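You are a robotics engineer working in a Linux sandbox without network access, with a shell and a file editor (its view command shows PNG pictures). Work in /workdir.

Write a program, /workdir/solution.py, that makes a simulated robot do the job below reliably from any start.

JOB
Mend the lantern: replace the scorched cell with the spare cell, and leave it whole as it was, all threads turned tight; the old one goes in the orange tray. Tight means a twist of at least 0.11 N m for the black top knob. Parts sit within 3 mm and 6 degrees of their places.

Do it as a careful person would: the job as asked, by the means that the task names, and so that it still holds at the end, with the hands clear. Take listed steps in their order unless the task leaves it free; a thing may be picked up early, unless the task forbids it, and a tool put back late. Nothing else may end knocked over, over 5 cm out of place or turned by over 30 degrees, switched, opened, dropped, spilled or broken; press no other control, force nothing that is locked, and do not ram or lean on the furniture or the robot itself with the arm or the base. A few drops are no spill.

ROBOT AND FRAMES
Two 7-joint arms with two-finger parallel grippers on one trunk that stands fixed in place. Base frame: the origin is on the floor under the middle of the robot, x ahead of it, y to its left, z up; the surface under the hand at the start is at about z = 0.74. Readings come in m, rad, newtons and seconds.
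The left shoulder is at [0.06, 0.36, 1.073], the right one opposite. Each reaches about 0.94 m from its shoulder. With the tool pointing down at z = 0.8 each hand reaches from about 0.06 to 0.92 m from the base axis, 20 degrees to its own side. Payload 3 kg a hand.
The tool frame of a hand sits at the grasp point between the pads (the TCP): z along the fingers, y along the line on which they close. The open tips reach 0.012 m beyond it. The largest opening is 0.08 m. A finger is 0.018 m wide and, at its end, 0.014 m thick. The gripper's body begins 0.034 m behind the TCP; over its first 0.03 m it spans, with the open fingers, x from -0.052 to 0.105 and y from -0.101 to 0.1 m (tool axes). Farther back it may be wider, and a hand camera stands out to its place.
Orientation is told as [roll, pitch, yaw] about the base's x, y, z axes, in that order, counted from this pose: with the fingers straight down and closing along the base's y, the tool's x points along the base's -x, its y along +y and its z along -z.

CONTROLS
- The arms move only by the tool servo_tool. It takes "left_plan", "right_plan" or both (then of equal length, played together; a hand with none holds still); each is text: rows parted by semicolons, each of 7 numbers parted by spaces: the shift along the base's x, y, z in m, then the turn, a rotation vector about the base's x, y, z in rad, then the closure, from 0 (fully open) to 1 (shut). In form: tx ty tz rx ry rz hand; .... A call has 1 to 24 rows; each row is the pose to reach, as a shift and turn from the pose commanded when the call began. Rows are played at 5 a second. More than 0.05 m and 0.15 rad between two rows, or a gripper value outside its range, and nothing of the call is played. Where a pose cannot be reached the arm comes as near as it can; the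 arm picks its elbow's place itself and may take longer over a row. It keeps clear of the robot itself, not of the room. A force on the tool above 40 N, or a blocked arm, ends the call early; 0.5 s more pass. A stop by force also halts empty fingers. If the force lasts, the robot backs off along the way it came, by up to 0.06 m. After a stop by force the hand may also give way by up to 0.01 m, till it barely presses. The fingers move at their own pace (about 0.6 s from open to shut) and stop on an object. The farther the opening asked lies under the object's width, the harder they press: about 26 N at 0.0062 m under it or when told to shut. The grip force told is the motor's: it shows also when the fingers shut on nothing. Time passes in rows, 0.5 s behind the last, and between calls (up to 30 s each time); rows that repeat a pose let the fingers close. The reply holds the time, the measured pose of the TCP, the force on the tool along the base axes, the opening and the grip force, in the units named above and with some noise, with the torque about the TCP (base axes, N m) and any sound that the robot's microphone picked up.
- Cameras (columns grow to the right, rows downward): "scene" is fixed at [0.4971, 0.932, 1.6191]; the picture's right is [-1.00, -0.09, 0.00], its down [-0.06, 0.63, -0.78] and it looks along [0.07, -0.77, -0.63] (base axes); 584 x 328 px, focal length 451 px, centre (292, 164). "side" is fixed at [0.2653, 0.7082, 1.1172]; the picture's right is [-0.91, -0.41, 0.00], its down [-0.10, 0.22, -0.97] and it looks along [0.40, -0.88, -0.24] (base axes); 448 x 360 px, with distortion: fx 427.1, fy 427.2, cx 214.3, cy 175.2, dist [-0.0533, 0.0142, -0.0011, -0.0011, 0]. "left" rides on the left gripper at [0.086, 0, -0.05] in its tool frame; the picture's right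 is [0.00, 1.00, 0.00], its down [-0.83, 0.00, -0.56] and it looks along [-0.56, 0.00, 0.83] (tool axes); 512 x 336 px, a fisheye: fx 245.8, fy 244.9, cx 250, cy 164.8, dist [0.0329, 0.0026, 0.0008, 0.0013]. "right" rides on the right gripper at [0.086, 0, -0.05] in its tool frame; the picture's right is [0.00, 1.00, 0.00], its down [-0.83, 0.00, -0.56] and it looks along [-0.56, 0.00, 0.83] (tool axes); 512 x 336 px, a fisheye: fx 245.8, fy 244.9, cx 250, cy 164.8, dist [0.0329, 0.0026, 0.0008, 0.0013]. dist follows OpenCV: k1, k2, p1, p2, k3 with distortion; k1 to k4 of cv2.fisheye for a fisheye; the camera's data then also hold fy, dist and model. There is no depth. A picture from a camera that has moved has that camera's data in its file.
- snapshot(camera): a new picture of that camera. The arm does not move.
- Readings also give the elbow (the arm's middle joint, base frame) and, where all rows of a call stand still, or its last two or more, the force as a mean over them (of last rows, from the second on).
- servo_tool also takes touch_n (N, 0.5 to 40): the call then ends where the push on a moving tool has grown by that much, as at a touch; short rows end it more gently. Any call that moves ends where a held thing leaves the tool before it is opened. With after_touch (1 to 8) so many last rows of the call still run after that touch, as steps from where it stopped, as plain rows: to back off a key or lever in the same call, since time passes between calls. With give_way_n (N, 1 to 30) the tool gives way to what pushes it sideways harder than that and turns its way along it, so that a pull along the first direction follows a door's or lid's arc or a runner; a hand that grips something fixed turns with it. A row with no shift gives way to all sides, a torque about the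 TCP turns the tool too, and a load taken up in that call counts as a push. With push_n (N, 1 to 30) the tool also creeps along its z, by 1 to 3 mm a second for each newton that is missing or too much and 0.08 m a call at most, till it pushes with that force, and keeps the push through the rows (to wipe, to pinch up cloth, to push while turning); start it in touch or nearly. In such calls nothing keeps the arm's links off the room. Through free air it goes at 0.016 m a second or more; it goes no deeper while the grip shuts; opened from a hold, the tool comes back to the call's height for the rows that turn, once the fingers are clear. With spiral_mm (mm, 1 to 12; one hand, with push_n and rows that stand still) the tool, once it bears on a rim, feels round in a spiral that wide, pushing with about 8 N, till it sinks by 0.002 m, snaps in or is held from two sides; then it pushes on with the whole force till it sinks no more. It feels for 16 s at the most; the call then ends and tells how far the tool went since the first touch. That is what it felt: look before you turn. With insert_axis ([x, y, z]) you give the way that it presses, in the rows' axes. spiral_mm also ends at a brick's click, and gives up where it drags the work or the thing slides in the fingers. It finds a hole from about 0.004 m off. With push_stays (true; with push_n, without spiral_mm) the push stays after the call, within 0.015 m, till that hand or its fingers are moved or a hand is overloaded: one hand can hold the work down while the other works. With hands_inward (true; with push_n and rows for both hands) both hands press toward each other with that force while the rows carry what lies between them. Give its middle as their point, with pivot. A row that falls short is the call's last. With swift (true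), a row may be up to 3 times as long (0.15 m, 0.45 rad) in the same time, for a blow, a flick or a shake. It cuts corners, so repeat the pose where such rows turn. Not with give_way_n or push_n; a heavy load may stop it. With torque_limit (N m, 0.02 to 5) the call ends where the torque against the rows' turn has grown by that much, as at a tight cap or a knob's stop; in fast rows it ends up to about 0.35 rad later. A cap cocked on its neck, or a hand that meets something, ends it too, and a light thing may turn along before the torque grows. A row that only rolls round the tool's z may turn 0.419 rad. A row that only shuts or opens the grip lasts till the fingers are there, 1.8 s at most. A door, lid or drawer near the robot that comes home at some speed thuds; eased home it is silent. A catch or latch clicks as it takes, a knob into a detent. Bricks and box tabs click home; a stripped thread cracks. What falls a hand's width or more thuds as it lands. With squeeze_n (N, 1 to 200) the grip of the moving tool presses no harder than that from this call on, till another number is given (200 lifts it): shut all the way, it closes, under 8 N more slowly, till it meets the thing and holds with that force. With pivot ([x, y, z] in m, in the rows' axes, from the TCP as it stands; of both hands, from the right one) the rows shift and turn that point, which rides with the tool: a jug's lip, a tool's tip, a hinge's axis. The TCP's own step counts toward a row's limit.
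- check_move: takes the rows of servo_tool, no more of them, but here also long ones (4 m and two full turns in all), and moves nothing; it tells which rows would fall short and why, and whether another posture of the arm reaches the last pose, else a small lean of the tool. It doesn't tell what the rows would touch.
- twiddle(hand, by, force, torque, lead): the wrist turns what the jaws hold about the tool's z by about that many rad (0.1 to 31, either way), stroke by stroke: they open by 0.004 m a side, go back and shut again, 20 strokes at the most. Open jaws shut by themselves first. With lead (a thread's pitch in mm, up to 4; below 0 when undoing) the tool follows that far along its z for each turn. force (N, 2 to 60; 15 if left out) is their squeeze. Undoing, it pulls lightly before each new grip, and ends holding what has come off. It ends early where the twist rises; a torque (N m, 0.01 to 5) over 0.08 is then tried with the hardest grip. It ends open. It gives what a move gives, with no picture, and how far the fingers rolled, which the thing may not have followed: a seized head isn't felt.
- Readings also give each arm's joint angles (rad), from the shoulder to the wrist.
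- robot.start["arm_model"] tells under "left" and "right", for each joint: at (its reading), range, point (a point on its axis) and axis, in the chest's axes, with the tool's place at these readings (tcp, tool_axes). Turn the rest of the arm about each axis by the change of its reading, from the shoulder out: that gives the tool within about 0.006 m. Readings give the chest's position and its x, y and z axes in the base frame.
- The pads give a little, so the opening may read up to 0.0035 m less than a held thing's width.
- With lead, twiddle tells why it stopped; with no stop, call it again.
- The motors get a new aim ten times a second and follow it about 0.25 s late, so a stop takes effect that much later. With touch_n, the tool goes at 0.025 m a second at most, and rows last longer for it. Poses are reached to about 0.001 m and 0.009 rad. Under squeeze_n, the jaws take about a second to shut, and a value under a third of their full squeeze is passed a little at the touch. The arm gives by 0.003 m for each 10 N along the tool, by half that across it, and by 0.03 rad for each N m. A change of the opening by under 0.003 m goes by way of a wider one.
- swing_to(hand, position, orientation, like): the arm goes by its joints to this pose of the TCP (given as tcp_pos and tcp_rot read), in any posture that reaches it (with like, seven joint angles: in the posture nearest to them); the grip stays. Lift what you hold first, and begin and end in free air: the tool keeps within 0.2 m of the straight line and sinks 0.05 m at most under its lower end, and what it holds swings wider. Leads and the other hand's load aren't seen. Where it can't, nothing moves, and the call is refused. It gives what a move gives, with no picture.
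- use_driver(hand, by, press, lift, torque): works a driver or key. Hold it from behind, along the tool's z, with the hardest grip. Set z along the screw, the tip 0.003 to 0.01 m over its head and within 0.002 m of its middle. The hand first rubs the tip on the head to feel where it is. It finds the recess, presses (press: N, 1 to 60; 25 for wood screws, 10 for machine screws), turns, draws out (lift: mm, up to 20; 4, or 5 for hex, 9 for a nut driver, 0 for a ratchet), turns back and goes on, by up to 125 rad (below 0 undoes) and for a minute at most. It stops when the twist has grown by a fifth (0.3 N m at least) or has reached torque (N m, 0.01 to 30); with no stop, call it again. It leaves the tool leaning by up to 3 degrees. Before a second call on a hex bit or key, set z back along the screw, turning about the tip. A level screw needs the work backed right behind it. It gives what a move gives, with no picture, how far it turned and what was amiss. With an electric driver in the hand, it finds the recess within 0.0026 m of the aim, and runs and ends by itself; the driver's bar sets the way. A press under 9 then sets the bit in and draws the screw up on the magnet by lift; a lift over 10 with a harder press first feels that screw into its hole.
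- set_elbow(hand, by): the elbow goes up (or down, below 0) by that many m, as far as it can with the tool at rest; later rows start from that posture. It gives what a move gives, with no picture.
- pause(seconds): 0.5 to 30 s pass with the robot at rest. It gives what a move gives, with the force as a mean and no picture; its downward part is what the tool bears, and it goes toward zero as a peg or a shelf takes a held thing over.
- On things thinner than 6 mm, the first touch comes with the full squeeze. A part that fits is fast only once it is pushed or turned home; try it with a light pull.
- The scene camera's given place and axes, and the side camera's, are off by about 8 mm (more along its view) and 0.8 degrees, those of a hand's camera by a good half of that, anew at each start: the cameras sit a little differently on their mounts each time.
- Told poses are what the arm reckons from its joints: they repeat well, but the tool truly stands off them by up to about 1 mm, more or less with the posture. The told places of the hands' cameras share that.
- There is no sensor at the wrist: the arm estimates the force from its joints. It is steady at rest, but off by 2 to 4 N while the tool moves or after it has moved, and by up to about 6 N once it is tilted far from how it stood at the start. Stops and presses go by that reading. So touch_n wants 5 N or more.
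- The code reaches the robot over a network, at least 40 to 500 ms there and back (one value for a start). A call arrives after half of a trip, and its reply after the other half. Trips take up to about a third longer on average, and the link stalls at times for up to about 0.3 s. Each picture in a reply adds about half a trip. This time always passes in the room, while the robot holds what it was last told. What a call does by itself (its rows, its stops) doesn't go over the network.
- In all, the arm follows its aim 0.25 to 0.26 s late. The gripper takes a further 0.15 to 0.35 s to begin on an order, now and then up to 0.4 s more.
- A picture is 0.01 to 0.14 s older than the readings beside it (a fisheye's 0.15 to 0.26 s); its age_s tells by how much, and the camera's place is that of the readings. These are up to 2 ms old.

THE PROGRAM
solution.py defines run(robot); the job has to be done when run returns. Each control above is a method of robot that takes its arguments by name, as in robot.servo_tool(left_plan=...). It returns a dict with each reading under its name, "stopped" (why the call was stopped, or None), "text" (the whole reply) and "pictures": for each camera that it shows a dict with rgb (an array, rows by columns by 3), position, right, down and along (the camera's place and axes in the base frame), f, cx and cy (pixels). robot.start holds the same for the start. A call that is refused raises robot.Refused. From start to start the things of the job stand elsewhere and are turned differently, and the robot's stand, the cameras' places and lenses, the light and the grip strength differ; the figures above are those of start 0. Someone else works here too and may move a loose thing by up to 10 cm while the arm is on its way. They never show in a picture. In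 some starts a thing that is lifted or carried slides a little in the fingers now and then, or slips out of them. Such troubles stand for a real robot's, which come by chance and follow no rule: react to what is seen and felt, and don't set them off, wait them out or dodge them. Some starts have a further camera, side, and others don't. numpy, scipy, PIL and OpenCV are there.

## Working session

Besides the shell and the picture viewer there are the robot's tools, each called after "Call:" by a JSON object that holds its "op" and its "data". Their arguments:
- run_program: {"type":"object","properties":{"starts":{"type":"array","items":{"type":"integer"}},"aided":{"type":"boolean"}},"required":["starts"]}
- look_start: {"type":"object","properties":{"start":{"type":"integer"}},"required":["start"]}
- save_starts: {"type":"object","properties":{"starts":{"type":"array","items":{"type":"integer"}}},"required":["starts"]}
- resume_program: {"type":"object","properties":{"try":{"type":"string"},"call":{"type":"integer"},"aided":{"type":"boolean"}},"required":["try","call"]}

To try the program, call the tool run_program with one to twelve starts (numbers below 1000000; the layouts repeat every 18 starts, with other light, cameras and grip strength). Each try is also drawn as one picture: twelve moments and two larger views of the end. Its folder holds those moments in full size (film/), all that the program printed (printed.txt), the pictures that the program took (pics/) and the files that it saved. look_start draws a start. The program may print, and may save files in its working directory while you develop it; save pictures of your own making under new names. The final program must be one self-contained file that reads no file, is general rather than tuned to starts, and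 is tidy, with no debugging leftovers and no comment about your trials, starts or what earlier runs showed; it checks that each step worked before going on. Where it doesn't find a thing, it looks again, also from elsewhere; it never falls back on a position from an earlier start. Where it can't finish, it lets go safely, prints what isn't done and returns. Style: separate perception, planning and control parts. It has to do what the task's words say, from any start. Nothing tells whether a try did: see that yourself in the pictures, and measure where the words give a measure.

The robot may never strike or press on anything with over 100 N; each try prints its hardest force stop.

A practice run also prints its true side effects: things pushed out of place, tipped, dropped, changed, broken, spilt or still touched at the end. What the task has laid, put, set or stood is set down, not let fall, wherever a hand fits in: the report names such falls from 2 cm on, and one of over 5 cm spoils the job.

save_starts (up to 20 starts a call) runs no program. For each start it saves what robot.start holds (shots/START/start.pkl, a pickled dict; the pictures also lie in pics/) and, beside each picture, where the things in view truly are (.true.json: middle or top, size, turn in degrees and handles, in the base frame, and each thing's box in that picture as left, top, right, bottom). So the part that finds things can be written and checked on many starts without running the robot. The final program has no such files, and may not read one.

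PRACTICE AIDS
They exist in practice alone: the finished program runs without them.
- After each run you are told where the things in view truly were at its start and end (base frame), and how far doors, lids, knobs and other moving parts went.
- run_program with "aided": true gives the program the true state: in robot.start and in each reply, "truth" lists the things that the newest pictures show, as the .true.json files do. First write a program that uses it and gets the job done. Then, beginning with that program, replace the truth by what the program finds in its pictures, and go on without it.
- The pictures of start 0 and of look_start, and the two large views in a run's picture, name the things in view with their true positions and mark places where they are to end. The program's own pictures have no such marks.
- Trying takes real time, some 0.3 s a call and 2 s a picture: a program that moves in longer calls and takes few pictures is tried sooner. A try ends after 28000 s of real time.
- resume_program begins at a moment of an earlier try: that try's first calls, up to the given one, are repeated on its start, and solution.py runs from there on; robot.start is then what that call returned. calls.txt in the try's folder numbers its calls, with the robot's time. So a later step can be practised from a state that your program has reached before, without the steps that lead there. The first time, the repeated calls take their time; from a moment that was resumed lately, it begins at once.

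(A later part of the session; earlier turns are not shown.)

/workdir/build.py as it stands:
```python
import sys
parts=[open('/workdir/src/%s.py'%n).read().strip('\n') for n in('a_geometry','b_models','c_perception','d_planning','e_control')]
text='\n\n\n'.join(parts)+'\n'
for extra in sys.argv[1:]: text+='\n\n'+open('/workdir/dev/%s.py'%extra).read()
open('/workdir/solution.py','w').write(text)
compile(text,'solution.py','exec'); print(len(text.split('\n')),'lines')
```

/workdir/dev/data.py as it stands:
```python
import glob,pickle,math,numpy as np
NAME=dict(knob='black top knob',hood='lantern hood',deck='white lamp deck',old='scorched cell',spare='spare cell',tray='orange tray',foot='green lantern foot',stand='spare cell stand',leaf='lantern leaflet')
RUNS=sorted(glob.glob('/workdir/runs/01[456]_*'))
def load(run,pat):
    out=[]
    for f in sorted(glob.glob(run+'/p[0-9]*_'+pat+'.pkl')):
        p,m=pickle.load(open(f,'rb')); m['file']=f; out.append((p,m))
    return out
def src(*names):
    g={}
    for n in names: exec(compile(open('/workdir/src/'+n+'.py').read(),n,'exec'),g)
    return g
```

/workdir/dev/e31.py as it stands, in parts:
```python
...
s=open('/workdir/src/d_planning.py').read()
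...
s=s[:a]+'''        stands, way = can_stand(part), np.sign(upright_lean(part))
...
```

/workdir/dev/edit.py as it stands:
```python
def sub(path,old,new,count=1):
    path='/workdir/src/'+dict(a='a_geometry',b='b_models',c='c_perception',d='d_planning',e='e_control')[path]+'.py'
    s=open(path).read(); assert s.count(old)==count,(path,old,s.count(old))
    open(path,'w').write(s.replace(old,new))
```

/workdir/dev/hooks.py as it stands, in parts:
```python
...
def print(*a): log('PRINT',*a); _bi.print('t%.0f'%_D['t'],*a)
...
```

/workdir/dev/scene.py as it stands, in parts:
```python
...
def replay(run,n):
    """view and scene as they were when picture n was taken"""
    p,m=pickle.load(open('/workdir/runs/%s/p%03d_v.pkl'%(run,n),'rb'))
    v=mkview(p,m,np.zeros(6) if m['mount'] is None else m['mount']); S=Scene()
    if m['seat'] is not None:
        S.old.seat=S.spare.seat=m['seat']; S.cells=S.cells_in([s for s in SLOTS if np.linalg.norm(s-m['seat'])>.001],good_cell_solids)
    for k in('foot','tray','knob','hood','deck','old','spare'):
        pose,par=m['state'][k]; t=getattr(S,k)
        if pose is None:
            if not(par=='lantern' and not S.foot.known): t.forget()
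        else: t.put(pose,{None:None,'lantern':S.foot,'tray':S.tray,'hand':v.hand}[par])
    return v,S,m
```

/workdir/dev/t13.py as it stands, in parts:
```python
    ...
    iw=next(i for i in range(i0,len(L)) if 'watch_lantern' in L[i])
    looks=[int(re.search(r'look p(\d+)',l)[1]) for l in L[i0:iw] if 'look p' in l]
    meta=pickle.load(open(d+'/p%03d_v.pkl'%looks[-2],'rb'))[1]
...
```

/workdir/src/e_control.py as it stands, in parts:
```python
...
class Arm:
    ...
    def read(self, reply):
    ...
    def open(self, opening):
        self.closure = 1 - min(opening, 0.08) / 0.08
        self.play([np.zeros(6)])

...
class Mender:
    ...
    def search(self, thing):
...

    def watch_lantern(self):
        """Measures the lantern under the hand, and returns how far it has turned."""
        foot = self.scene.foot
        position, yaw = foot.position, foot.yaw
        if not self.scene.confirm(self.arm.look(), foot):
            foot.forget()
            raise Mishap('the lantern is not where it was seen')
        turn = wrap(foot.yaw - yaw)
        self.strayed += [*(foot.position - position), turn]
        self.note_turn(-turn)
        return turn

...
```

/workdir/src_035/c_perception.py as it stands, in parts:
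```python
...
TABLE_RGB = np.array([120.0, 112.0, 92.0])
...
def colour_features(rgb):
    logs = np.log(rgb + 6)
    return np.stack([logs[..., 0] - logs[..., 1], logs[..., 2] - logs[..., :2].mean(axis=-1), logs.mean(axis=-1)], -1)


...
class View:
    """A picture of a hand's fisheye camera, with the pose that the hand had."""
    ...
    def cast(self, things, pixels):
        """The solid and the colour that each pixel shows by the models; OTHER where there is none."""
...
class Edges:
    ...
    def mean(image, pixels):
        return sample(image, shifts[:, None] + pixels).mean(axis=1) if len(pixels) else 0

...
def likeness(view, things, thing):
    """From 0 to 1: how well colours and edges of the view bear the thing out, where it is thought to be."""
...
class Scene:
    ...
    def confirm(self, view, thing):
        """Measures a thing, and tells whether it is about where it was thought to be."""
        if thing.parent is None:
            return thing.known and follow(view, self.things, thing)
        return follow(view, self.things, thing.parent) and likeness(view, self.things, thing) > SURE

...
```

```bash
cd /workdir/dev; cat > t25.py <<'E'
from scene import *
import json,sys
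from PIL import Image
def seek(rgb,table):
    f=colour_features(rgb[::4,::4].reshape(-1,3))
    for w in(.12,.06):
        c=(np.abs(f-table)<(w,w,.6)).all(1)
        if c.mean()<.03: return np.full(3,np.nan),0
        table=np.median(f[c],0)
    return table,c.mean()
T0=colour_features(TABLE_RGB); out={}
for d in sorted(glob.glob('/workdir/runs/03[2345]_*')+glob.glob('/workdir/runs/02[468]_*')):
    for side in('right','left'):
        fs=sorted(glob.glob(d+'/pics/*_%s.png'%side),key=lambda f:int(f.split('/')[-1].split('_')[0]))
        if len(fs)<3: continue
        R=np.array([[int(f.split('/')[-1].split('_')[0]),*(lambda t:(*t[0],t[1]))(seek(np.array(Image.open(f).convert('RGB')).astype(np.float32),T0))] for f in fs])
        out[d.split('/')[-1],side]=R
        med=np.nanmedian(R[:,1:4],0); dev=np.abs(R[:,1:3]-med[:2]).max(1)
        print(d.split('/')[-1],side[0],len(fs),'med',med.round(3),'first',R[:3,2].round(2),'p90 dev %.3f'%np.nanpercentile(dev,90),'bad',int((dev>.05).sum()),'nan',int(np.isnan(dev).sum()),'bright %.2f..%.2f'%(np.nanmin(R[:,3]),np.nanmax(R[:,3])),flush=True)
pickle.dump(out,open('wb.pkl','wb')); print(T0)
E
OMP_NUM_THREADS=1 timeout 570 python t25.py
```

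```text
024_start15 r 135 med [ 0.066 -0.239  4.706] first [-0.24 -0.24 -0.24] p90 dev 0.003 bad 0 nan 0 bright 4.58..4.85
024_start18 r 130 med [ 0.056 -0.208  4.849] first [-0.21 -0.21 -0.21] p90 dev 0.002 bad 0 nan 0 bright 4.68..5.06
024_start18 l 14 med [ 0.073 -0.223  4.753] first [-0.22 -0.22 -0.22] p90 dev 0.004 bad 0 nan 0 bright 4.62..4.85
024_start19 r 130 med [ 0.068 -0.237  4.694] first [-0.24 -0.24 -0.24] p90 dev 0.003 bad 0 nan 0 bright 4.55..4.91
024_start20 r 131 med [ 0.095 -0.274  4.63 ] first [-0.27 -0.27 -0.27] p90 dev 0.003 bad 0 nan 0 bright 4.49..4.77
024_start20 l 14 med [ 0.079 -0.248  4.741] first [-0.25 -0.25 -0.25] p90 dev 0.004 bad 0 nan 0 bright 4.58..4.88
024_start21 r 128 med [ 0.086 -0.276  4.754] first [-0.27 -0.27 -0.27] p90 dev 0.003 bad 0 nan 0 bright 4.59..4.92
024_start21 l 14 med [ 0.065 -0.247  4.6  ] first [-0.25 -0.25 -0.25] p90 dev 0.004 bad 0 nan 0 bright 4.43..4.68
024_start22 r 139 med [ 0.092 -0.282  4.648] first [-0.28 -0.28 -0.28] p90 dev 0.003 bad 0 nan 0 bright 4.43..4.81
024_start22 l 14 med [ 0.093 -0.28   4.671] first [-0.28 -0.28 -0.28] p90 dev 0.005 bad 0 nan 0 bright 4.54..4.80
024_start23 r 131 med [-0.017 -0.148  4.698] first [-0.15 -0.15 -0.15] p90 dev 0.003 bad 0 nan 0 bright 4.47..4.86
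024_start24 r 53 med [ 0.039 -0.222  4.716] first [-0.22 -0.22 -0.22] p90 dev 0.002 bad 0 nan 0 bright 4.60..4.85
024_start24 l 18 med [ 0.125 -0.29   4.729] first [-0.29 -0.29 -0.29] p90 dev 0.003 bad 0 nan 0 bright 4.54..4.80
024_start4 r 145 med [ 0.07  -0.225  4.776] first [-0.22 -0.22 -0.22] p90 dev 0.002 bad 0 nan 0 bright 4.46..4.93
024_start4 l 14 med [ 0.066 -0.245  4.61 ] first [-0.24 -0.24 -0.24] p90 dev 0.004 bad 0 nan 0 bright 4.52..4.73
024_start5 r 131 med [ 0.016 -0.172  4.685] first [-0.17 -0.17 -0.17] p90 dev 0.003 bad 0 nan 0 bright 4.51..4.82
024_start6 r 125 med [ 0.055 -0.227  4.717] first [-0.23 -0.23 -0.23] p90 dev 0.002 bad 0 nan 0 bright 4.51..4.86
024_start6 l 17 med [ 0.059 -0.223  4.729] first [-0.22 -0.22 -0.22] p90 dev 0.006 bad 0 nan 0 bright 4.58..4.85
024_start9 r 130 med [ 0.018 -0.195  4.735] first [-0.2  -0.19 -0.19] p90 dev 0.003 bad 0 nan 0 bright 4.55..4.85
026_start0 r 89 med [ 0.122 -0.292  4.68 ] first [-0.29 -0.29 -0.29] p90 dev 0.003 bad 1 nan 0 bright 4.55..4.83
026_start0 l 49 med [ 0.05  -0.199  4.824] first [-0.2 -0.2 -0.2] p90 dev 0.002 bad 0 nan 0 bright 4.58..4.97
026_start1 r 129 med [ 0.102 -0.272  4.692] first [-0.27 -0.27 -0.27] p90 dev 0.004 bad 0 nan 0 bright 4.57..4.86
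026_start10 r 125 med [ 0.084 -0.261  4.787] first [-0.26 -0.26 -0.26] p90 dev 0.003 bad 1 nan 0 bright 4.65..4.97
026_start12 r 258 med [ 0.029 -0.218  4.664] first [-0.21 -0.21 -0.21] p90 dev 0.005 bad 0 nan 0 bright 4.45..4.79
026_start14 r 110 med [ 0.054 -0.215  4.771] first [-0.22 -0.21 -0.21] p90 dev 0.004 bad 0 nan 0 bright 4.63..4.88
026_start15 r 120 med [ 0.066 -0.238  4.717] first [-0.24 -0.24 -0.24] p90 dev 0.003 bad 0 nan 0 bright 4.52..4.89
026_start16 r 117 med [ 0.079 -0.262  4.752] first [-0.26 -0.26 -0.26] p90 dev 0.003 bad 0 nan 0 bright 4.61..4.87
026_start17 r 127 med [ 0.089 -0.277  4.722] first [-0.28 -0.28 -0.28] p90 dev 0.004 bad 1 nan 0 bright 4.46..4.88
026_start3 r 254 med [ 0.076 -0.212  4.757] first [-0.21 -0.2  -0.2 ] p90 dev 0.010 bad 0 nan 0 bright 4.60..5.04
026_start3 l 54 med [ 0.097 -0.25   4.939] first [-0.25 -0.25 -0.25] p90 dev 0.005 bad 0 nan 0 bright 4.78..5.08
026_start5 r 145 med [ 0.016 -0.171  4.727] first [-0.17 -0.17 -0.17] p90 dev 0.003 bad 0 nan 0 bright 4.51..4.84
026_start7 r 138 med [ 0.059 -0.246  4.886] first [-0.25 -0.24 -0.25] p90 dev 0.003 bad 0 nan 0 bright 4.73..5.06
026_start8 r 104 med [ 0.066 -0.226  4.888] first [-0.23 -0.23 -0.23] p90 dev 0.003 bad 0 nan 0 bright 4.71..5.04
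028_start11 r 88 med [ 0.059 -0.233  4.855] first [-0.24 -0.23 -0.23] p90 dev 0.004 bad 0 nan 0 bright 4.63..5.00
028_start11 l 19 med [ 0.052 -0.212  4.808] first [-0.21 -0.21 -0.21] p90 dev 0.003 bad 0 nan 0 bright 4.72..4.89
028_start12 r 94 med [ 0.027 -0.214  4.673] first [-0.21 -0.21 -0.21] p90 dev 0.004 bad 0 nan 0 bright 4.58..4.83
028_start13 r 83 med [ 0.082 -0.25   4.746] first [-0.25 -0.25 -0.25] p90 dev 0.003 bad 0 nan 0 bright 4.58..4.86
028_start13 l 25 med [ 0.056 -0.229  4.733] first [-0.23 -0.23 -0.23] p90 dev 0.004 bad 0 nan 0 bright 4.51..4.93
028_start14 r 104 med [ 0.053 -0.214  4.782] first [-0.22 -0.21 -0.21] p90 dev 0.004 bad 0 nan 0 bright 4.57..4.93
028_start15 r 99 med [ 0.066 -0.239  4.727] first [-0.24 -0.24 -0.24] p90 dev 0.005 bad 0 nan 0 bright 4.58..4.86
028_start16 r 111 med [ 0.079 -0.263  4.742] first [-0.26 -0.26 -0.26] p90 dev 0.006 bad 0 nan 0 bright 4.57..4.89
028_start19 r 97 med [ 0.068 -0.238  4.676] first [-0.24 -0.23 -0.24] p90 dev 0.003 bad 0 nan 0 bright 4.55..4.81
028_start2 r 91 med [ 0.056 -0.241  4.756] first [-0.24 -0.24 -0.24] p90 dev 0.004 bad 0 nan 0 bright 4.55..4.90
028_start2 l 18 med [ 0.095 -0.274  4.703] first [-0.28 -0.27 -0.27] p90 dev 0.004 bad 0 nan 0 bright 4.64..4.81
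028_start3 r 64 med [ 0.073 -0.204  4.899] first [-0.21 -0.2  -0.2 ] p90 dev 0.004 bad 0 nan 0 bright 4.77..5.01
028_start3 l 19 med [ 0.097 -0.25   4.923] first [-0.25 -0.25 -0.25] p90 dev 0.005 bad 0 nan 0 bright 4.82..5.07
028_start4 r 96 med [ 0.07  -0.224  4.798] first [-0.22 -0.22 -0.23] p90 dev 0.002 bad 0 nan 0 bright 4.63..4.96
028_start4 l 23 med [ 0.066 -0.243  4.644] first [-0.24 -0.24 -0.24] p90 dev 0.003 bad 0 nan 0 bright 4.48..4.76
028_start6 r 62 med [ 0.056 -0.227  4.736] first [-0.23 -0.23 -0.22] p90 dev 0.002 bad 0 nan 0 bright 4.53..4.82
028_start6 l 19 med [ 0.059 -0.221  4.737] first [-0.22 -0.22 -0.22] p90 dev 0.005 bad 0 nan 0 bright 4.58..4.83
028_start9 r 92 med [ 0.018 -0.194  4.738] first [-0.2  -0.19 -0.19] p90 dev 0.004 bad 0 nan 0 bright 4.44..4.88
032_start100 r 138 med [ 0.081 -0.265  4.839] first [-0.26 -0.26 -0.27] p90 dev 0.003 bad 0 nan 0 bright 4.65..5.03
032_start101 r 130 med [ 0.088 -0.266  4.733] first [-0.27 -0.26 -0.27] p90 dev 0.003 bad 0 nan 0 bright 4.61..4.86
032_start101 l 18 med [ 0.049 -0.215  4.821] first [-0.21 -0.21 -0.21] p90 dev 0.004 bad 0 nan 0 bright 4.69..4.95
032_start102 r 138 med [ 0.09  -0.258  4.731] first [-0.26 -0.26 -0.26] p90 dev 0.003 bad 0 nan 0 bright 4.55..4.88
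032_start103 r 127 med [ 0.108 -0.281  4.765] first [-0.28 -0.28 -0.28] p90 dev 0.003 bad 0 nan 0 bright 4.63..4.90
032_start103 l 15 med [ 0.085 -0.262  4.64 ] first [-0.26 -0.26 -0.26] p90 dev 0.004 bad 0 nan 0 bright 4.57..4.70
032_start104 r 157 med [ 0.081 -0.253  4.727] first [-0.26 -0.25 -0.25] p90 dev 0.004 bad 0 nan 0 bright 4.55..4.87
032_start105 r 130 med [ 0.047 -0.196  4.768] first [-0.2  -0.19 -0.2 ] p90 dev 0.003 bad 0 nan 0 bright 4.61..4.95
032_start106 r 132 med [ 0.045 -0.212  4.712] first [-0.21 -0.21 -0.21] p90 dev 0.003 bad 0 nan 0 bright 4.57..4.88
032_start107 r 136 med [ 0.062 -0.232  4.733] first [-0.23 -0.23 -0.23] p90 dev 0.003 bad 0 nan 0 bright 4.60..4.90
032_start108 r 127 med [ 0.079 -0.248  4.802] first [-0.25 -0.25 -0.25] p90 dev 0.002 bad 0 nan 0 bright 4.62..4.91
032_start108 l 16 med [ 0.076 -0.253  4.708] first [-0.25 -0.25 -0.25] p90 dev 0.004 bad 0 nan 0 bright 4.57..4.86
032_start109 r 134 med [ 0.068 -0.231  4.35 ] first [-0.23 -0.23 -0.23] p90 dev 0.003 bad 0 nan 0 bright 4.24..4.55
032_start110 r 141 med [ 0.084 -0.277  4.784] first [-0.28 -0.27 -0.28] p90 dev 0.003 bad 1 nan 0 bright 4.56..4.89
032_start110 l 15 med [ 0.092 -0.275  4.795] first [-0.28 -0.28 -0.27] p90 dev 0.005 bad 0 nan 0 bright 4.63..4.93
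032_start111 r 127 med [ 0.086 -0.254  4.831] first [-0.25 -0.25 -0.25] p90 dev 0.003 bad 0 nan 0 bright 4.68..5.00
032_start111 l 15 med [ 0.075 -0.237  4.835] first [-0.23 -0.23 -0.23] p90 dev 0.005 bad 0 nan 0 bright 4.64..4.94
033_start101 r 128 med [ 0.088 -0.266  4.732] first [-0.27 -0.26 -0.27] p90 dev 0.003 bad 0 nan 0 bright 4.60..4.88
033_start101 l 15 med [ 0.049 -0.215  4.826] first [-0.21 -0.21 -0.21] p90 dev 0.004 bad 0 nan 0 bright 4.72..4.95
033_start104 r 160 med [ 0.081 -0.254  4.72 ] first [-0.26 -0.25 -0.25] p90 dev 0.004 bad 1 nan 0 bright 4.50..4.91
033_start107 r 132 med [ 0.062 -0.232  4.735] first [-0.23 -0.23 -0.23] p90 dev 0.003 bad 0 nan 0 bright 4.60..4.95
033_start112 r 133 med [ 0.118 -0.276  4.798] first [-0.28 -0.27 -0.28] p90 dev 0.002 bad 0 nan 0 bright 4.53..4.93
033_start112 l 15 med [ 0.055 -0.22   4.667] first [-0.22 -0.22 -0.22] p90 dev 0.004 bad 0 nan 0 bright 4.50..4.83
033_start113 r 132 med [ 0.055 -0.229  4.855] first [-0.23 -0.23 -0.23] p90 dev 0.003 bad 0 nan 0 bright 4.69..4.98
033_start114 r 99 med [ 0.042 -0.195  4.738] first [-0.2  -0.19 -0.19] p90 dev 0.002 bad 0 nan 0 bright 4.60..4.87
033_start114 l 13 med [ 0.105 -0.255  4.829] first [-0.26 -0.26 -0.26] p90 dev 0.004 bad 0 nan 0 bright 4.62..4.94
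033_start115 r 149 med [ 0.047 -0.227  4.829] first [-0.23 -0.22 -0.22] p90 dev 0.004 bad 0 nan 0 bright 4.71..4.97
033_start116 r 133 med [ 0.102 -0.288  4.815] first [-0.28 -0.28 -0.29] p90 dev 0.004 bad 2 nan 0 bright 4.59..4.96
033_start117 r 132 med [ 0.081 -0.252  4.714] first [-0.25 -0.25 -0.25] p90 dev 0.003 bad 0 nan 0 bright 4.55..4.88
033_start119 r 125 med [ 0.037 -0.214  4.728] first [-0.22 -0.21 -0.21] p90 dev 0.003 bad 0 nan 0 bright 4.58..4.89
033_start119 l 15 med [ 0.053 -0.251  4.762] first [-0.25 -0.25 -0.25] p90 dev 0.003 bad 0 nan 0 bright 4.62..4.85
033_start122 r 132 med [ 0.065 -0.23   4.691] first [-0.23 -0.23 -0.23] p90 dev 0.004 bad 0 nan 0 bright 4.52..4.83
033_start137 r 135 med [ 0.039 -0.225  4.676] first [-0.23 -0.22 -0.22] p90 dev 0.003 bad 0 nan 0 bright 4.49..4.80
033_start137 l 15 med [ 0.08  -0.23   4.756] first [-0.23 -0.23 -0.23] p90 dev 0.003 bad 0 nan 0 bright 4.69..4.84
034_start114 r 122 med [ 0.042 -0.195  4.757] first [-0.2  -0.19 -0.19] p90 dev 0.002 bad 0 nan 0 bright 4.60..4.94
034_start114 l 22 med [ 0.104 -0.256  4.812] first [-0.26 -0.25 -0.26] p90 dev 0.003 bad 0 nan 0 bright 4.62..4.94
034_start123 r 133 med [ 0.057 -0.234  4.753] first [-0.23 -0.23 -0.23] p90 dev 0.003 bad 0 nan 0 bright 4.59..4.88
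034_start126 r 125 med [ 0.062 -0.239  4.691] first [-0.24 -0.24 -0.24] p90 dev 0.002 bad 0 nan 0 bright 4.52..4.81
034_start126 l 15 med [ 0.09  -0.266  4.66 ] first [-0.27 -0.27 -0.27] p90 dev 0.004 bad 0 nan 0 bright 4.56..4.80
034_start132 r 125 med [ 0.115 -0.27   4.762] first [-0.27 -0.27 -0.27] p90 dev 0.003 bad 0 nan 0 bright 4.63..4.86
034_start132 l 22 med [ 0.046 -0.195  4.721] first [-0.2  -0.19 -0.2 ] p90 dev 0.004 bad 0 nan 0 bright 4.49..4.85
034_start150 r 120 med [ 0.066 -0.226  4.935] first [-0.23 -0.22 -0.22] p90 dev 0.002 bad 0 nan 0 bright 4.78..5.07
034_start150 l 22 med [ 0.058 -0.214  4.686] first [-0.22 -0.21 -0.22] p90 dev 0.004 bad 0 nan 0 bright 4.48..4.83
034_start168 r 123 med [ 0.06  -0.227  4.739] first [-0.23 -0.22 -0.23] p90 dev 0.002 bad 0 nan 0 bright 4.58..4.89
034_start168 l 26 med [ 0.096 -0.283  4.762] first [-0.28 -0.28 -0.28] p90 dev 0.005 bad 0 nan 0 bright 4.52..4.88
035_start200 r 131 med [ 0.088 -0.285  4.846] first [-0.29 -0.28 -0.29] p90 dev 0.002 bad 0 nan 0 bright 4.64..4.99
035_start200 l 15 med [ 0.075 -0.224  4.833] first [-0.22 -0.22 -0.22] p90 dev 0.005 bad 0 nan 0 bright 4.66..4.93
035_start201 r 131 med [ 0.065 -0.227  5.032] first [-0.23 -0.23 -0.23] p90 dev 0.003 bad 0 nan 0 bright 4.88..5.17
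035_start201 l 15 med [ 0.086 -0.241  4.8  ] first [-0.24 -0.24 -0.24] p90 dev 0.006 bad 0 nan 0 bright 4.55..4.89
035_start202 r 133 med [ 0.025 -0.157  4.831] first [-0.16 -0.16 -0.16] p90 dev 0.003 bad 0 nan 0 bright 4.61..4.98
035_start202 l 15 med [ 0.069 -0.217  4.748] first [-0.22 -0.21 -0.22] p90 dev 0.005 bad 0 nan 0 bright 4.67..4.93
035_start203 r 134 med [ 0.081 -0.292  4.788] first [-0.29 -0.29 -0.29] p90 dev 0.004 bad 1 nan 0 bright 4.63..4.99
035_start204 r 233 med [ 0.131 -0.339  4.852] first [-0.23 -0.34 -0.34] p90 dev 0.176 bad 85 nan 0 bright 4.65..5.04
035_start204 l 22 med [ 0.09  -0.28   4.821] first [-0.28 -0.28 -0.28] p90 dev 0.005 bad 0 nan 0 bright 4.65..4.99
035_start205 r 138 med [ 0.025 -0.189  4.653] first [-0.19 -0.19 -0.19] p90 dev 0.003 bad 0 nan 0 bright 4.51..4.84
035_start206 r 130 med [ 0.053 -0.232  4.752] first [-0.23 -0.23 -0.23] p90 dev 0.003 bad 0 nan 0 bright 4.55..4.97
035_start207 r 133 med [ 0.079 -0.275  4.796] first [-0.28 -0.27 -0.27] p90 dev 0.003 bad 0 nan 0 bright 4.66..4.96
035_start208 r 135 med [ 0.093 -0.272  4.795] first [-0.27 -0.27 -0.27] p90 dev 0.003 bad 0 nan 0 bright 4.63..4.98
035_start209 r 134 med [ 0.098 -0.287  4.741] first [-0.29 -0.28 -0.29] p90 dev 0.003 bad 0 nan 0 bright 4.58..4.91
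035_start209 l 16 med [ 0.078 -0.236  4.692] first [-0.24 -0.23 -0.24] p90 dev 0.004 bad 0 nan 0 bright 4.54..4.81
035_start210 r 133 med [ 0.077 -0.254  4.712] first [-0.25 -0.25 -0.25] p90 dev 0.003 bad 0 nan 0 bright 4.54..4.85
035_start211 r 129 med [ 0.134 -0.305  4.728] first [-0.31 -0.3  -0.3 ] p90 dev 0.003 bad 0 nan 0 bright 4.59..4.85
035_start211 l 15 med [ 0.087 -0.249  4.785] first [-0.25 -0.25 -0.25] p90 dev 0.004 bad 0 nan 0 bright 4.67..4.94
[ 0.06559728 -0.21851579  4.73064467]
```

```bash
cd /workdir/dev; cat > t26.py <<'E'
from scene import *
from PIL import Image
W=pickle.load(open('wb.pkl','rb')); T0=colour_features(TABLE_RGB)
if not os.path.exists('wbpix.pkl'):
    D=[]
    for (run,side),R in W.items():
        med=np.nanmedian(R[:,1:3],0)
        fs=sorted(glob.glob('/workdir/runs/%s/pics/*_%s.png'%(run,side)),key=lambda f:int(f.split('/')[-1].split('_')[0]))[1:]
        last=None
        for f in fs:
            F=colour_features(np.array(Image.open(f).convert('RGB')).astype(np.float32)[::8,::8].reshape(-1,3)); F[:,:2]-=med
            share=(np.abs(F[:,:2])<.04).all(1).mean()
            if share<.45 or np.random.rand()<.12: D.append((f,F.astype(np.float16),share))
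    pickle.dump(D,open('wbpix.pkl','wb'))
D=pickle.load(open('wbpix.pkl','rb')); sh=np.array([d[2] for d in D]); print(len(D),'table share quantiles',np.percentile(sh,[0,.1,1,10,50]).round(2))
def old(f):
    t=T0
    for w in(.12,.06):
        c=(np.abs(f-t)<(w,w,.6)).all(1)
        if c.mean()<.03: return T0
        t=np.median(f[c],0)
    return t
def make(share,box):
    def new(f):
        near=f[(np.abs(f-T0)<box).all(1)]; k=int(share*len(f))
        if len(near)<=k: return T0
        t=np.median(near[np.argsort(near[:,1])[:2*k]],0)
        for _ in range(2):
            c=(np.abs(f-t)<(.06,.06,.6)).all(1)
            if not c.any(): return T0
            t=np.median(f[c],0)
        return t
    return new
rng=np.random.default_rng(0); S=[D[i] for i in np.argsort(sh)[:300]]+[D[i] for i in rng.choice(len(D),500,replace=False)]
for name,m in(('old',old),('new .05',make(.05,(.14,.25,.7))),('new .08',make(.08,(.14,.25,.7)))):
    out=[]
    for cast in((.07,-.24,0),(.13,-.34,0),(.16,-.39,0),(.07,-.36,0),(0,-.15,0),(-.03,-.1,0),(.07,-.12,0),(.07,-.24,-.4),(.07,-.24,.3),(0,-.15,.3)):
        bad=[d[0] for d in S if np.abs(m(d[1].astype(np.float32)+np.float32(cast))[:2]-cast[:2]).max()>.02]
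        out.append(len(bad))
        if name!='old' and bad and cast==(.07,-.24,0): print([b[14:] for b in bad[:8]])
    print(name,out,'of',len(S),flush=True)
E
OMP_NUM_THREADS=1 timeout 570 python t26.py
```

```text
1856 table share quantiles [0.22 0.26 0.29 0.37 0.56]
old [1, 504, 800, 796, 0, 0, 0, 13, 1, 0] of 800
new .05 [0, 0, 0, 0, 6, 6, 0, 1, 0, 8] of 800
new .08 [0, 0, 0, 0, 0, 0, 0, 5, 0, 0] of 800
```

```bash
cd /workdir/dev; cat > e35.py <<'E'
from edit import sub
sub('c','''        """The picture with its colour cast and exposure taken from the table top."""
        pixels = rgb[::4, ::4].reshape(-1, 3)
        features = colour_features(pixels)
        table = colour_features(TABLE_RGB)
        for window in (0.12, 0.06):
            chosen = (np.abs(features - table) < (window, window, 0.6)).all(axis=1)
            if chosen.mean() < 0.03:
                return rgb
            table = np.median(features[chosen], axis=0)
''','''        """The picture with its colour cast and exposure taken from the table top, the yellowest large pale area."""
        pixels = rgb[::4, ::4].reshape(-1, 3)
        features = colour_features(pixels)
        pale = np.flatnonzero((np.abs(features - colour_features(TABLE_RGB)) < (0.14, 0.25, 0.9)).all(axis=1))
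        chosen = pale[np.argsort(features[pale, 1])[:len(pixels) // 6]]
        for _ in range(2):
            if len(chosen) < 0.03 * len(pixels):
                return rgb
            table = np.median(features[chosen], axis=0)
            chosen = np.flatnonzero((np.abs(features - table) < (0.06, 0.06, 0.6)).all(axis=1))
''')
E
python e35.py; sed -n '/def balanced/,/def classified/p' ../src/c_perception.py
sed -i "s/^for name,m in.*/for name,m in(('new 1\/12',make(1\/12,(.14,.25,.9))),):/" t26.py; OMP_NUM_THREADS=1 python t26.py; OMP_NUM_THREADS=1 python t23.py
```

```text
    def balanced(rgb):
        """The picture with its colour cast and exposure taken from the table top, the yellowest large pale area."""
        pixels = rgb[::4, ::4].reshape(-1, 3)
        features = colour_features(pixels)
        pale = np.flatnonzero((np.abs(features - colour_features(TABLE_RGB)) < (0.14, 0.25, 0.9)).all(axis=1))
        chosen = pale[np.argsort(features[pale, 1])[:len(pixels) // 6]]
        for _ in range(2):
            if len(chosen) < 0.03 * len(pixels):
                return rgb
            table = np.median(features[chosen], axis=0)
            chosen = np.flatnonzero((np.abs(features - table) < (0.06, 0.06, 0.6)).all(axis=1))
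        gain = TABLE_RGB / np.median(pixels[chosen], axis=0)
        return (rgb * gain / math.sqrt(gain.mean())).astype(np.float32)

    @staticmethod
    def classified(rgb):
1856 table share quantiles [0.22 0.26 0.29 0.37 0.56]
new 1/12 [0, 0, 0, 0, 0, 0, 0, 0, 0, 0] of 800
[ 0.78000169 -0.17786165  0.9162264 ] True [ 0.7825358  -0.17864699  0.74063055] 0.883044545000706
491 [ 0.7823 -0.1788  0.7414] like 0.92 agree 0.93 sharp 292/318 {0: (618, 0.92), 1: (111, 0.99)}
495 [ 0.7827 -0.1781  0.7415] like 0.83 agree 0.87 sharp 293/368 {0: (583, 0.93), 1: (139, 0.99)}
511 [ 0.7825 -0.1782  0.7415] like 0.85 agree 0.87 sharp 308/367 {0: (580, 0.93), 1: (143, 0.99)}
526 [ 0.7823 -0.1783  0.7416] like 0.87 agree 0.87 sharp 316/366 {0: (585, 0.93), 1: (137, 0.99)}
548 [ 0.7826 -0.1782  0.7416] like 0.87 agree 0.88 sharp 317/368 {0: (576, 0.94), 1: (143, 0.99)}
915 [ 0.7827 -0.1783  0.7416] like 0.87 agree 0.88 sharp 315/368 {0: (580, 0.93), 1: (143, 1.0)}
931 [ 0.7825 -0.1781  0.7415] like 0.86 agree 0.87 sharp 311/367 {0: (585, 0.93), 1: (137, 0.99)}
```

```bash
cd /workdir/dev; cat > t27.py <<'E'
from scene import *
import sys,re
rng=np.random.default_rng(int(sys.argv[1]))
AUG=dict(none=((1,1,1),0,0),dark=((.6,.6,.6),0,2),bright=((1.4,1.4,1.4),0,0),warm=((1.09,1,.9),0,0),cool=((.91,1,1.1),0,0),green=((.95,1.06,.95),0,0),blur=((1,1,1),1.0,0),grain=((1,1,1),0,6),worst=((.72,.67,.62),.8,4))
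res={k:[] for k in AUG}; runs=sorted(os.path.basename(d) for d in glob.glob('/workdir/runs/03[34]_*'))
import time; t0=time.time()
while time.time()-t0<500:
    run=rng.choice(runs); L=open('/workdir/runs/%s/log.txt'%run).read().split('\n')
    items=[]
    for a,b in zip(L,L[1:]):
        m=re.search(r'look p(\d+)',a); c=re.search(r'check (.*) -> True',b)
        if m and c and c[1]!='None': items.append((int(m[1]),c[1]))
        elif m and 'watch_lantern' in b and rng.random()<.1: items.append((int(m[1]),'lantern'))
    n,name=items[rng.integers(len(items))]
    p,m=pickle.load(open('/workdir/runs/%s/p%03d_v.pkl'%(run,n),'rb')); ref=None
    for k,(g,bl,no) in AUG.items():
        v,S,m=replay(run,n); rgb=p['rgb'].astype(np.float32)*np.float32(g)
        if bl: rgb=cv2.GaussianBlur(rgb,(0,0),bl)
        rgb=np.clip(rgb+rng.normal(0,no,rgb.shape),0,255).astype(np.uint8) if no else np.clip(rgb,0,255).astype(np.uint8)
        v2=View(dict(p,rgb=rgb),v.hand,np.zeros(6) if m['mount'] is None else m['mount'])
        t=next(t for t in S.things if t.name==name); ok=S.confirm(v2,t); lk=likeness(v2,S.things,t)
        if ref is None: ref=t.middle
        res[k].append((run,n,name,ok,lk,np.linalg.norm(t.middle-ref)*1e3))
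pickle.dump(res,open('aug%s.pkl'%sys.argv[1],'wb'))
E
(OMP_NUM_THREADS=1 python t27.py 1 & OMP_NUM_THREADS=1 python t27.py 2; wait); cat > t28.py <<'E'
import pickle,numpy as np,collections
R=[pickle.load(open('aug%d.pkl'%i,'rb')) for i in(1,2)]
for k in R[0]:
    r=R[0][k]+R[1][k]; lk=np.array([x[4] for x in r]); d=np.array([x[5] for x in r])
    print('%-6s n%d fail %d'%(k,len(r),sum(not x[3] for x in r)),'like min/p5/med',np.percentile(lk,[0,5,50]).round(2),'shift mm p95/max',np.percentile(d,[95,100]).round(2),dict(collections.Counter(x[2] for x in r if not x[3])))
r=R[0]['none']+R[1]['none']
for name in set(x[2] for x in r): print(name,np.percentile([x[4] for x in r if x[2]==name],[0,10,50]).round(2),sum(x[2]==name for x in r))
E
python t28.py
```

```text
none   n314 fail 0 like min/p5/med [0.59 0.74 0.92] shift mm p95/max [0. 0.] {}
dark   n314 fail 0 like min/p5/med [0.54 0.66 0.88] shift mm p95/max [0.19 0.37] {}
bright n314 fail 0 like min/p5/med [0.58 0.73 0.92] shift mm p95/max [0.03 0.18] {}
warm   n314 fail 0 like min/p5/med [0.59 0.75 0.92] shift mm p95/max [0.02 0.03] {}
cool   n314 fail 0 like min/p5/med [0.59 0.74 0.92] shift mm p95/max [0.02 0.04] {}
green  n314 fail 0 like min/p5/med [0.6  0.74 0.92] shift mm p95/max [0.02 0.05] {}
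blur   n314 fail 0 like min/p5/med [0.55 0.72 0.91] shift mm p95/max [0.26 0.37] {}
grain  n314 fail 3 like min/p5/med [0.41 0.65 0.87] shift mm p95/max [0.19 0.78] {'scorched cell': 3}
worst  n314 fail 4 like min/p5/med [0.37 0.61 0.85] shift mm p95/max [0.28 0.46] {'scorched cell': 4}
spare cell [0.59 0.65 0.87] 52
scorched cell [0.64 0.66 0.81] 21
hood [0.87 0.9  0.94] 69
lamp deck [0.85 0.91 0.92] 56
knob [0.77 0.82 0.93] 52
lantern [0.78 0.8  0.88] 64
```

```bash
cd /workdir/dev; cat > t29.py <<'E'
from scene import *
from PIL import Image
R=[pickle.load(open('aug%d.pkl'%i,'rb')) for i in(1,2)]
print([(x[0],x[1],round(x[4],2)) for k in('grain','worst') for r in R for x in r[k] if not x[3]])
out=[]
for d in sorted(glob.glob('/workdir/runs/03[2345]_*')+glob.glob('/workdir/runs/02[468]_*')):
    for side in('right','left'):
        fs=sorted(glob.glob(d+'/pics/*_%s.png'%side))[1:2]
        for f in fs:
            a=np.array(Image.open(f).convert('RGB')).astype(np.float32)[20:200,100:400]; F=colour_features(a)
            c=F[...,1]-cv2.GaussianBlur(F[...,1],(0,0),3); out.append(1.48*np.median(np.abs(c)))
print('natural chroma noise',np.percentile(out,[0,25,50,75,95,100]).round(4))
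a=np.full((100,100,3),TABLE_RGB,np.float32)+np.random.normal(0,6,(100,100,3)); print('added sigma 6:',colour_features(a)[...,1].std().round(4))
E
OMP_NUM_THREADS=1 python t29.py; cd ..; python - <<'E'
import json,glob,numpy as np
fs=sorted((int(f.split('/')[-1].split('_')[0]),f) for f in glob.glob('runs/035_start206/pics/*_right.json'))
for n,f in fs[-62:]:
    p=json.load(open(f)); a=p['along']; print(n,np.round(p['position'],3),'%.0f'%np.degrees(np.arctan2(a[1],a[0])),end=' | ')
E
echo; tail -n 75 runs/035_start206/calls.txt | awk '{printf "%s %s; ", $1, $4}'
```

```text
[(np.str_('034_start126'), 58, 0.46), (np.str_('033_start114'), 66, 0.45), (np.str_('033_start122'), 53, 0.41), (np.str_('034_start126'), 58, 0.39), (np.str_('033_start114'), 66, 0.41), (np.str_('034_start123'), 53, 0.48), (np.str_('033_start122'), 53, 0.37)]
natural chroma noise [0.0044 0.0069 0.0085 0.0113 0.014  0.0171]
added sigma 6: 0.0702
368 [ 0.68  -0.227  0.952] 12 | 377 [ 0.681 -0.228  0.942] 12 | 381 [ 0.576 -0.464  0.966] -11 | 385 [ 0.577 -0.464  0.935] -11 | 395 [ 0.577 -0.464  0.926] -11 | 400 [ 0.681 -0.213  1.034] 2 | 403 [ 0.682 -0.228  1.023] 12 | 407 [ 0.682 -0.227  1.024] 12 | 417 [ 0.682 -0.227  0.948] 13 | 421 [ 0.54  -0.156  0.965] 24 | 427 [ 0.541 -0.154  0.857] 23 | 439 [ 0.539 -0.155  0.846] 23 | 444 [ 0.759 -0.297  0.956] 85 | 447 [ 0.761 -0.296  0.946] 87 | 449 [ 0.759 -0.296  0.946] 85 | 454 [ 0.761 -0.124  0.936] -86 | 457 [ 0.85  -0.227  0.937] 169 | 462 [ 0.719 -0.139  0.935] -55 | 464 [ 0.853 -0.226  0.936] 169 | 471 [ 0.72  -0.139  0.934] -55 | 473 [ 0.854 -0.227  0.935] 169 | 478 [ 0.719 -0.139  0.935] -54 | 481 [ 0.854 -0.226  0.934] 169 | 486 [ 0.72  -0.139  0.934] -56 | 488 [ 0.854 -0.226  0.934] 169 | 493 [ 0.719 -0.138  0.933] -55 | 495 [ 0.854 -0.225  0.933] 169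 | 502 [ 0.72  -0.138  0.933] -55 | 505 [ 0.855 -0.227  0.933] 168 | 512 [ 0.72  -0.139  0.931] -54 | 514 [ 0.855 -0.226  0.932] 169 | 519 [ 0.72  -0.139  0.931] -55 | 521 [ 0.855 -0.227  0.931] 168 | 526 [ 0.698 -0.257  0.93 ] 33 | 528 [ 0.684 -0.209  0.931] -0 | 537 [ 0.685 -0.197  0.931] -9 | 539 [ 0.688 -0.184  0.93 ] -17 | 541 [ 0.693 -0.172  0.93 ] -26 | 543 [ 0.699 -0.161  0.93 ] -35 | 545 [ 0.708 -0.151  0.93 ] -43 | 547 [ 0.717 -0.142  0.93 ] -52 | 549 [ 0.728 -0.135  0.93 ] -60 | 551 [ 0.74  -0.129  0.93 ] -69 | 553 [ 0.752 -0.125  0.93 ] -77 | 556 [ 0.751 -0.125  0.93 ] -77 | 558 [ 0.684 -0.208  0.931] -1 | 566 [ 0.686 -0.197  0.93 ] -8 | 568 [ 0.688 -0.184  0.929] -17 | 570 [ 0.693 -0.17   0.929] -25 | 572 [ 0.7   -0.16   0.929] -34 | 574 [ 0.708 -0.15   0.929] -42 | 576 [ 0.717 -0.141  0.929] -51 | 580 [ 0.717 -0.142  0.931] -52 | 582 [ 0.704 -0.155  0.931] -40 | 589 [ 0.684 -0.202  0.931] -3 | 592 [ 0.654 -0.232  1.014] 13 | 596 [ 0.759 -0.358  0.994] 86 | 600 [ 0.654 -0.232  1.014] 12 | 604 [ 0.758 -0.358  0.996] 86 | 608 [ 0.659 -0.063  1.014] 26 | 612 [ 0.802 -0.149  0.994] 101 | 619 [0.678 0.103 0.994] -48 | 
498 servo_tool; 499 snapshot; 500 servo_tool; 501 snapshot; 502 servo_tool; 503 snapshot; 504 servo_tool; 505 servo_tool; 506 snapshot; 507 servo_tool; 508 snapshot; 509 servo_tool; 510 servo_tool; 511 servo_tool; 512 servo_tool; 513 servo_tool; 514 servo_tool; 515 servo_tool; 516 snapshot; 517 servo_tool; 518 snapshot; 519 servo_tool; 520 snapshot; 521 servo_tool; 522 snapshot; 523 servo_tool; 524 snapshot; 525 servo_tool; 526 snapshot; 527 servo_tool; 528 servo_tool; 529 snapshot; 530 servo_tool; 531 snapshot; 532 servo_tool; 533 servo_tool; 534 servo_tool; 535 servo_tool; 536 servo_tool; 537 servo_tool; 538 snapshot; 539 check_move; 540 servo_tool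; 541 snapshot; 542 check_move; 543 servo_tool; 544 servo_tool; 545 snapshot; 546 check_move; 547 servo_tool; 548 servo_tool; 549 snapshot; 550 check_move; 551 servo_tool; 552 servo_tool; 553 snapshot; 554 check_move; 555 servo_tool; 556 servo_tool; 557 snapshot; 558 check_move; 559 servo_tool; 560 servo_tool; 561 snapshot; 562 check_move; 563 servo_tool; 564 servo_tool; 565 servo_tool; 566 servo_tool; 567 snapshot; 568 servo_tool; 569 servo_tool; 570 servo_tool; 571 servo_tool; 572 servo_tool; 
```

```bash
cd /workdir; python - <<'E'
import glob
fs=sorted(int(f.split('/')[-1].split('_')[0]) for f in glob.glob('runs/035_start206/pics/*_right.json'))[1:]
sn=[int(l.split()[0]) for l in open('runs/035_start206/calls.txt') if 'snapshot' in l]
print(len(fs),len(sn),list(zip(fs[::-1],sn[::-1]))[::-1][-52:])
E
cat > solution.py <<'E'
def run(robot):
    o=robot.snapshot(camera='right'); t=o['truth']; t=t['things'] if isinstance(t,dict) else t
    for a in t:
        if 'knob' in a['name'] or 'foot' in a['name']: print(a)
E
sed -n '/^class TwistGauge/,/^def largest/p' src/c_perception.py >/dev/null; OMP_NUM_THREADS=1 python dev/t13.py runs/034_start* | cut -c1-330
```

```text
129 129 [(427, 382), (439, 393), (444, 398), (447, 401), (449, 403), (454, 408), (457, 410), (462, 415), (464, 417), (471, 424), (473, 426), (478, 431), (481, 433), (486, 438), (488, 440), (493, 445), (495, 447), (502, 454), (505, 456), (512, 463), (514, 465), (519, 470), (521, 472), (526, 477), (528, 479), (537, 487), (539, 489), (541, 491), (543, 493), (545, 495), (547, 497), (549, 499), (551, 501), (553, 503), (556, 506), (558, 508), (566, 516), (568, 518), (570, 520), (572, 522), (574, 524), (576, 526), (580, 529), (582, 531), (589, 538), (592, 541), (596, 545), (600, 549), (604, 553), (608, 557), (612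, 561), (619, 567)]
runs/034_start114 engage rel 146.0 total 2207 (6.15 turns = 2214) model undone 0.08 -61:0.07 -54:0.04 -45:0.11 -37:-0.04 -28:0.17 -21:0.23 -14:0.28 -10:0.41* -9:0.16* -7:0.05*
runs/034_start123 engage rel 185.0 total 2204 (6.15 turns = 2214) model undone -0.13 -62:0.02 -53:0.18 -45:0.13 -36:0.16 -27:0.21 -21:0.26 -20:0.21 -18:0.32 -11:0.28 -10:0.25*
runs/034_start126 engage rel 123.0 total 2209 (6.15 turns = 2214) model undone -0.13 -66:0.08 -57:0.09 -49:0.07 -41:0.06 -32:0.10 -24:0.15 -16:0.35 -13:0.27* -7:0.34 -6:0.23* -5:0.24*
runs/034_start132 engage rel 195.0 total 2214 (6.15 turns = 2214) model undone -0.03 -63:-0.16 -55:0.07 -46:0.02 -38:-0.02 -29:0.05 -23:0.16 -15:0.14 -11:0.19* -4:0.37 0:0.10* 0:0.14*
runs/034_start150 engage rel 197.0 total 2199 (6.15 turns = 2214) model undone -0.08 -64:0.08 -56:0.07 -47:0.24 -39:0.13 -31:0.22 -26:0.20 -26:0.17 -22:0.25 -15:0.31
runs/034_start168 engage rel 132.0 total 2209 (6.15 turns = 2214) model undone -0.33 -66:-0.11 -58:-0.07 -49:0.19 -41:0.08 -32:0.08 -24:0.17 -17:0.30 -8:0.41 -6:0.40 -6:0.14 -5:0.18
-130 6 mean -0.024 sd 0.064 drag 0.00
-120 6 mean 0.014 sd 0.025 drag 0.00
-110 6 mean -0.019 sd 0.035 drag 0.00
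-100 8 mean 0.006 sd 0.036 drag 0.00
-90 8 mean -0.003 sd 0.077 drag 0.00
-80 7 mean 0.017 sd 0.067 drag 0.00
-70 7 mean 0.002 sd 0.091 drag 0.00
-60 6 mean 0.064 sd 0.072 drag 0.00
-50 8 mean 0.114 sd 0.070 drag 0.00
-40 7 mean 0.091 sd 0.088 drag 0.00
-30 11 mean 0.185 sd 0.057 drag 0.00
-20 10 mean 0.265 sd 0.064 drag 0.20
-10 12 mean 0.266 sd 0.115 drag 0.50
0 2 mean 0.116 sd 0.020 drag 1.00
```

Call:
{"op": "resume_program", "data": {"try": "035_start206", "call": 403, "aided": true}}

```text
start 206: the program ran to its end; ended at 560 s after 1 calls; force stops 0; side effects: ln knob is still touched; picture: runs/036_start206/film.png
truly, at the start (base frame, m): green lantern foot middle [0.764, -0.18, 0.806], turned -76.0 degrees; spare cell middle [0.758, -0.308, 0.772], turned -165.0 degrees; lantern hood middle [0.77, -0.205, 0.809], turned -76.0 degrees; black top knob middle [0.77, -0.205, 0.874], turned -76.0 degrees; scrap top [0.83, 0.024, 0.744], turned -90.0 degrees
truly, at the end (base frame, m): green lantern foot middle [0.76, -0.183, 0.806], turned -76.0 degrees; spare cell middle [0.75, -0.213, 0.786], turned -170.0 degrees; lantern hood middle [0.766, -0.208, 0.809], turned -76.0 degrees; black top knob middle [0.766, -0.208, 0.889], turned 44.0 degrees; scorched cell middle [0.834, 0.024, 0.753], turned 97.0 degrees; scrap top [0.83, 0.024, 0.744], turned -90.0 degrees; spare cell stand middle [0.796, -0.315, 0.752], turned -123.0 degrees; lantern leaflet middle [0.979, -0.287, 0.873], turned -80.0 degrees; orange tray middle [0.83, 0.024, 0.754], turned -90.0 degrees; copper link middle [0.505, 0.6, 0.745], turned -90.0 degrees; black terminal lug middle [0.58, 0.604, 0.76], turned -90.0 degrees
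{'name': 'green lantern foot', 'centre': [0.76, -0.183, 0.806], 'size': [0.132, 0.08, 0.132], 'yaw': -76.0, 'tilt': 0, 'foot_top_z': [0.74, 0.871]}
{'name': 'black top knob', 'centre': [0.766, -0.208, 0.889], 'size': [0.029, 0.029, 0.02], 'yaw': 44.0, 'tilt': 0, 'foot_top_z': [0.879, 0.9]}
```

```bash
cd /workdir; python build.py && awk 'length>120' solution.py; cp solution.py solution_037.py; rm -rf src_037; cp -r src src_037; md5sum solution.py; python -m pyflakes solution.py 2>&1 | head
```

```text
2000 lines
c460ea0ac4e410b4744f3ad70b4f0617  solution.py
python3.13: No module named pyflakes
```

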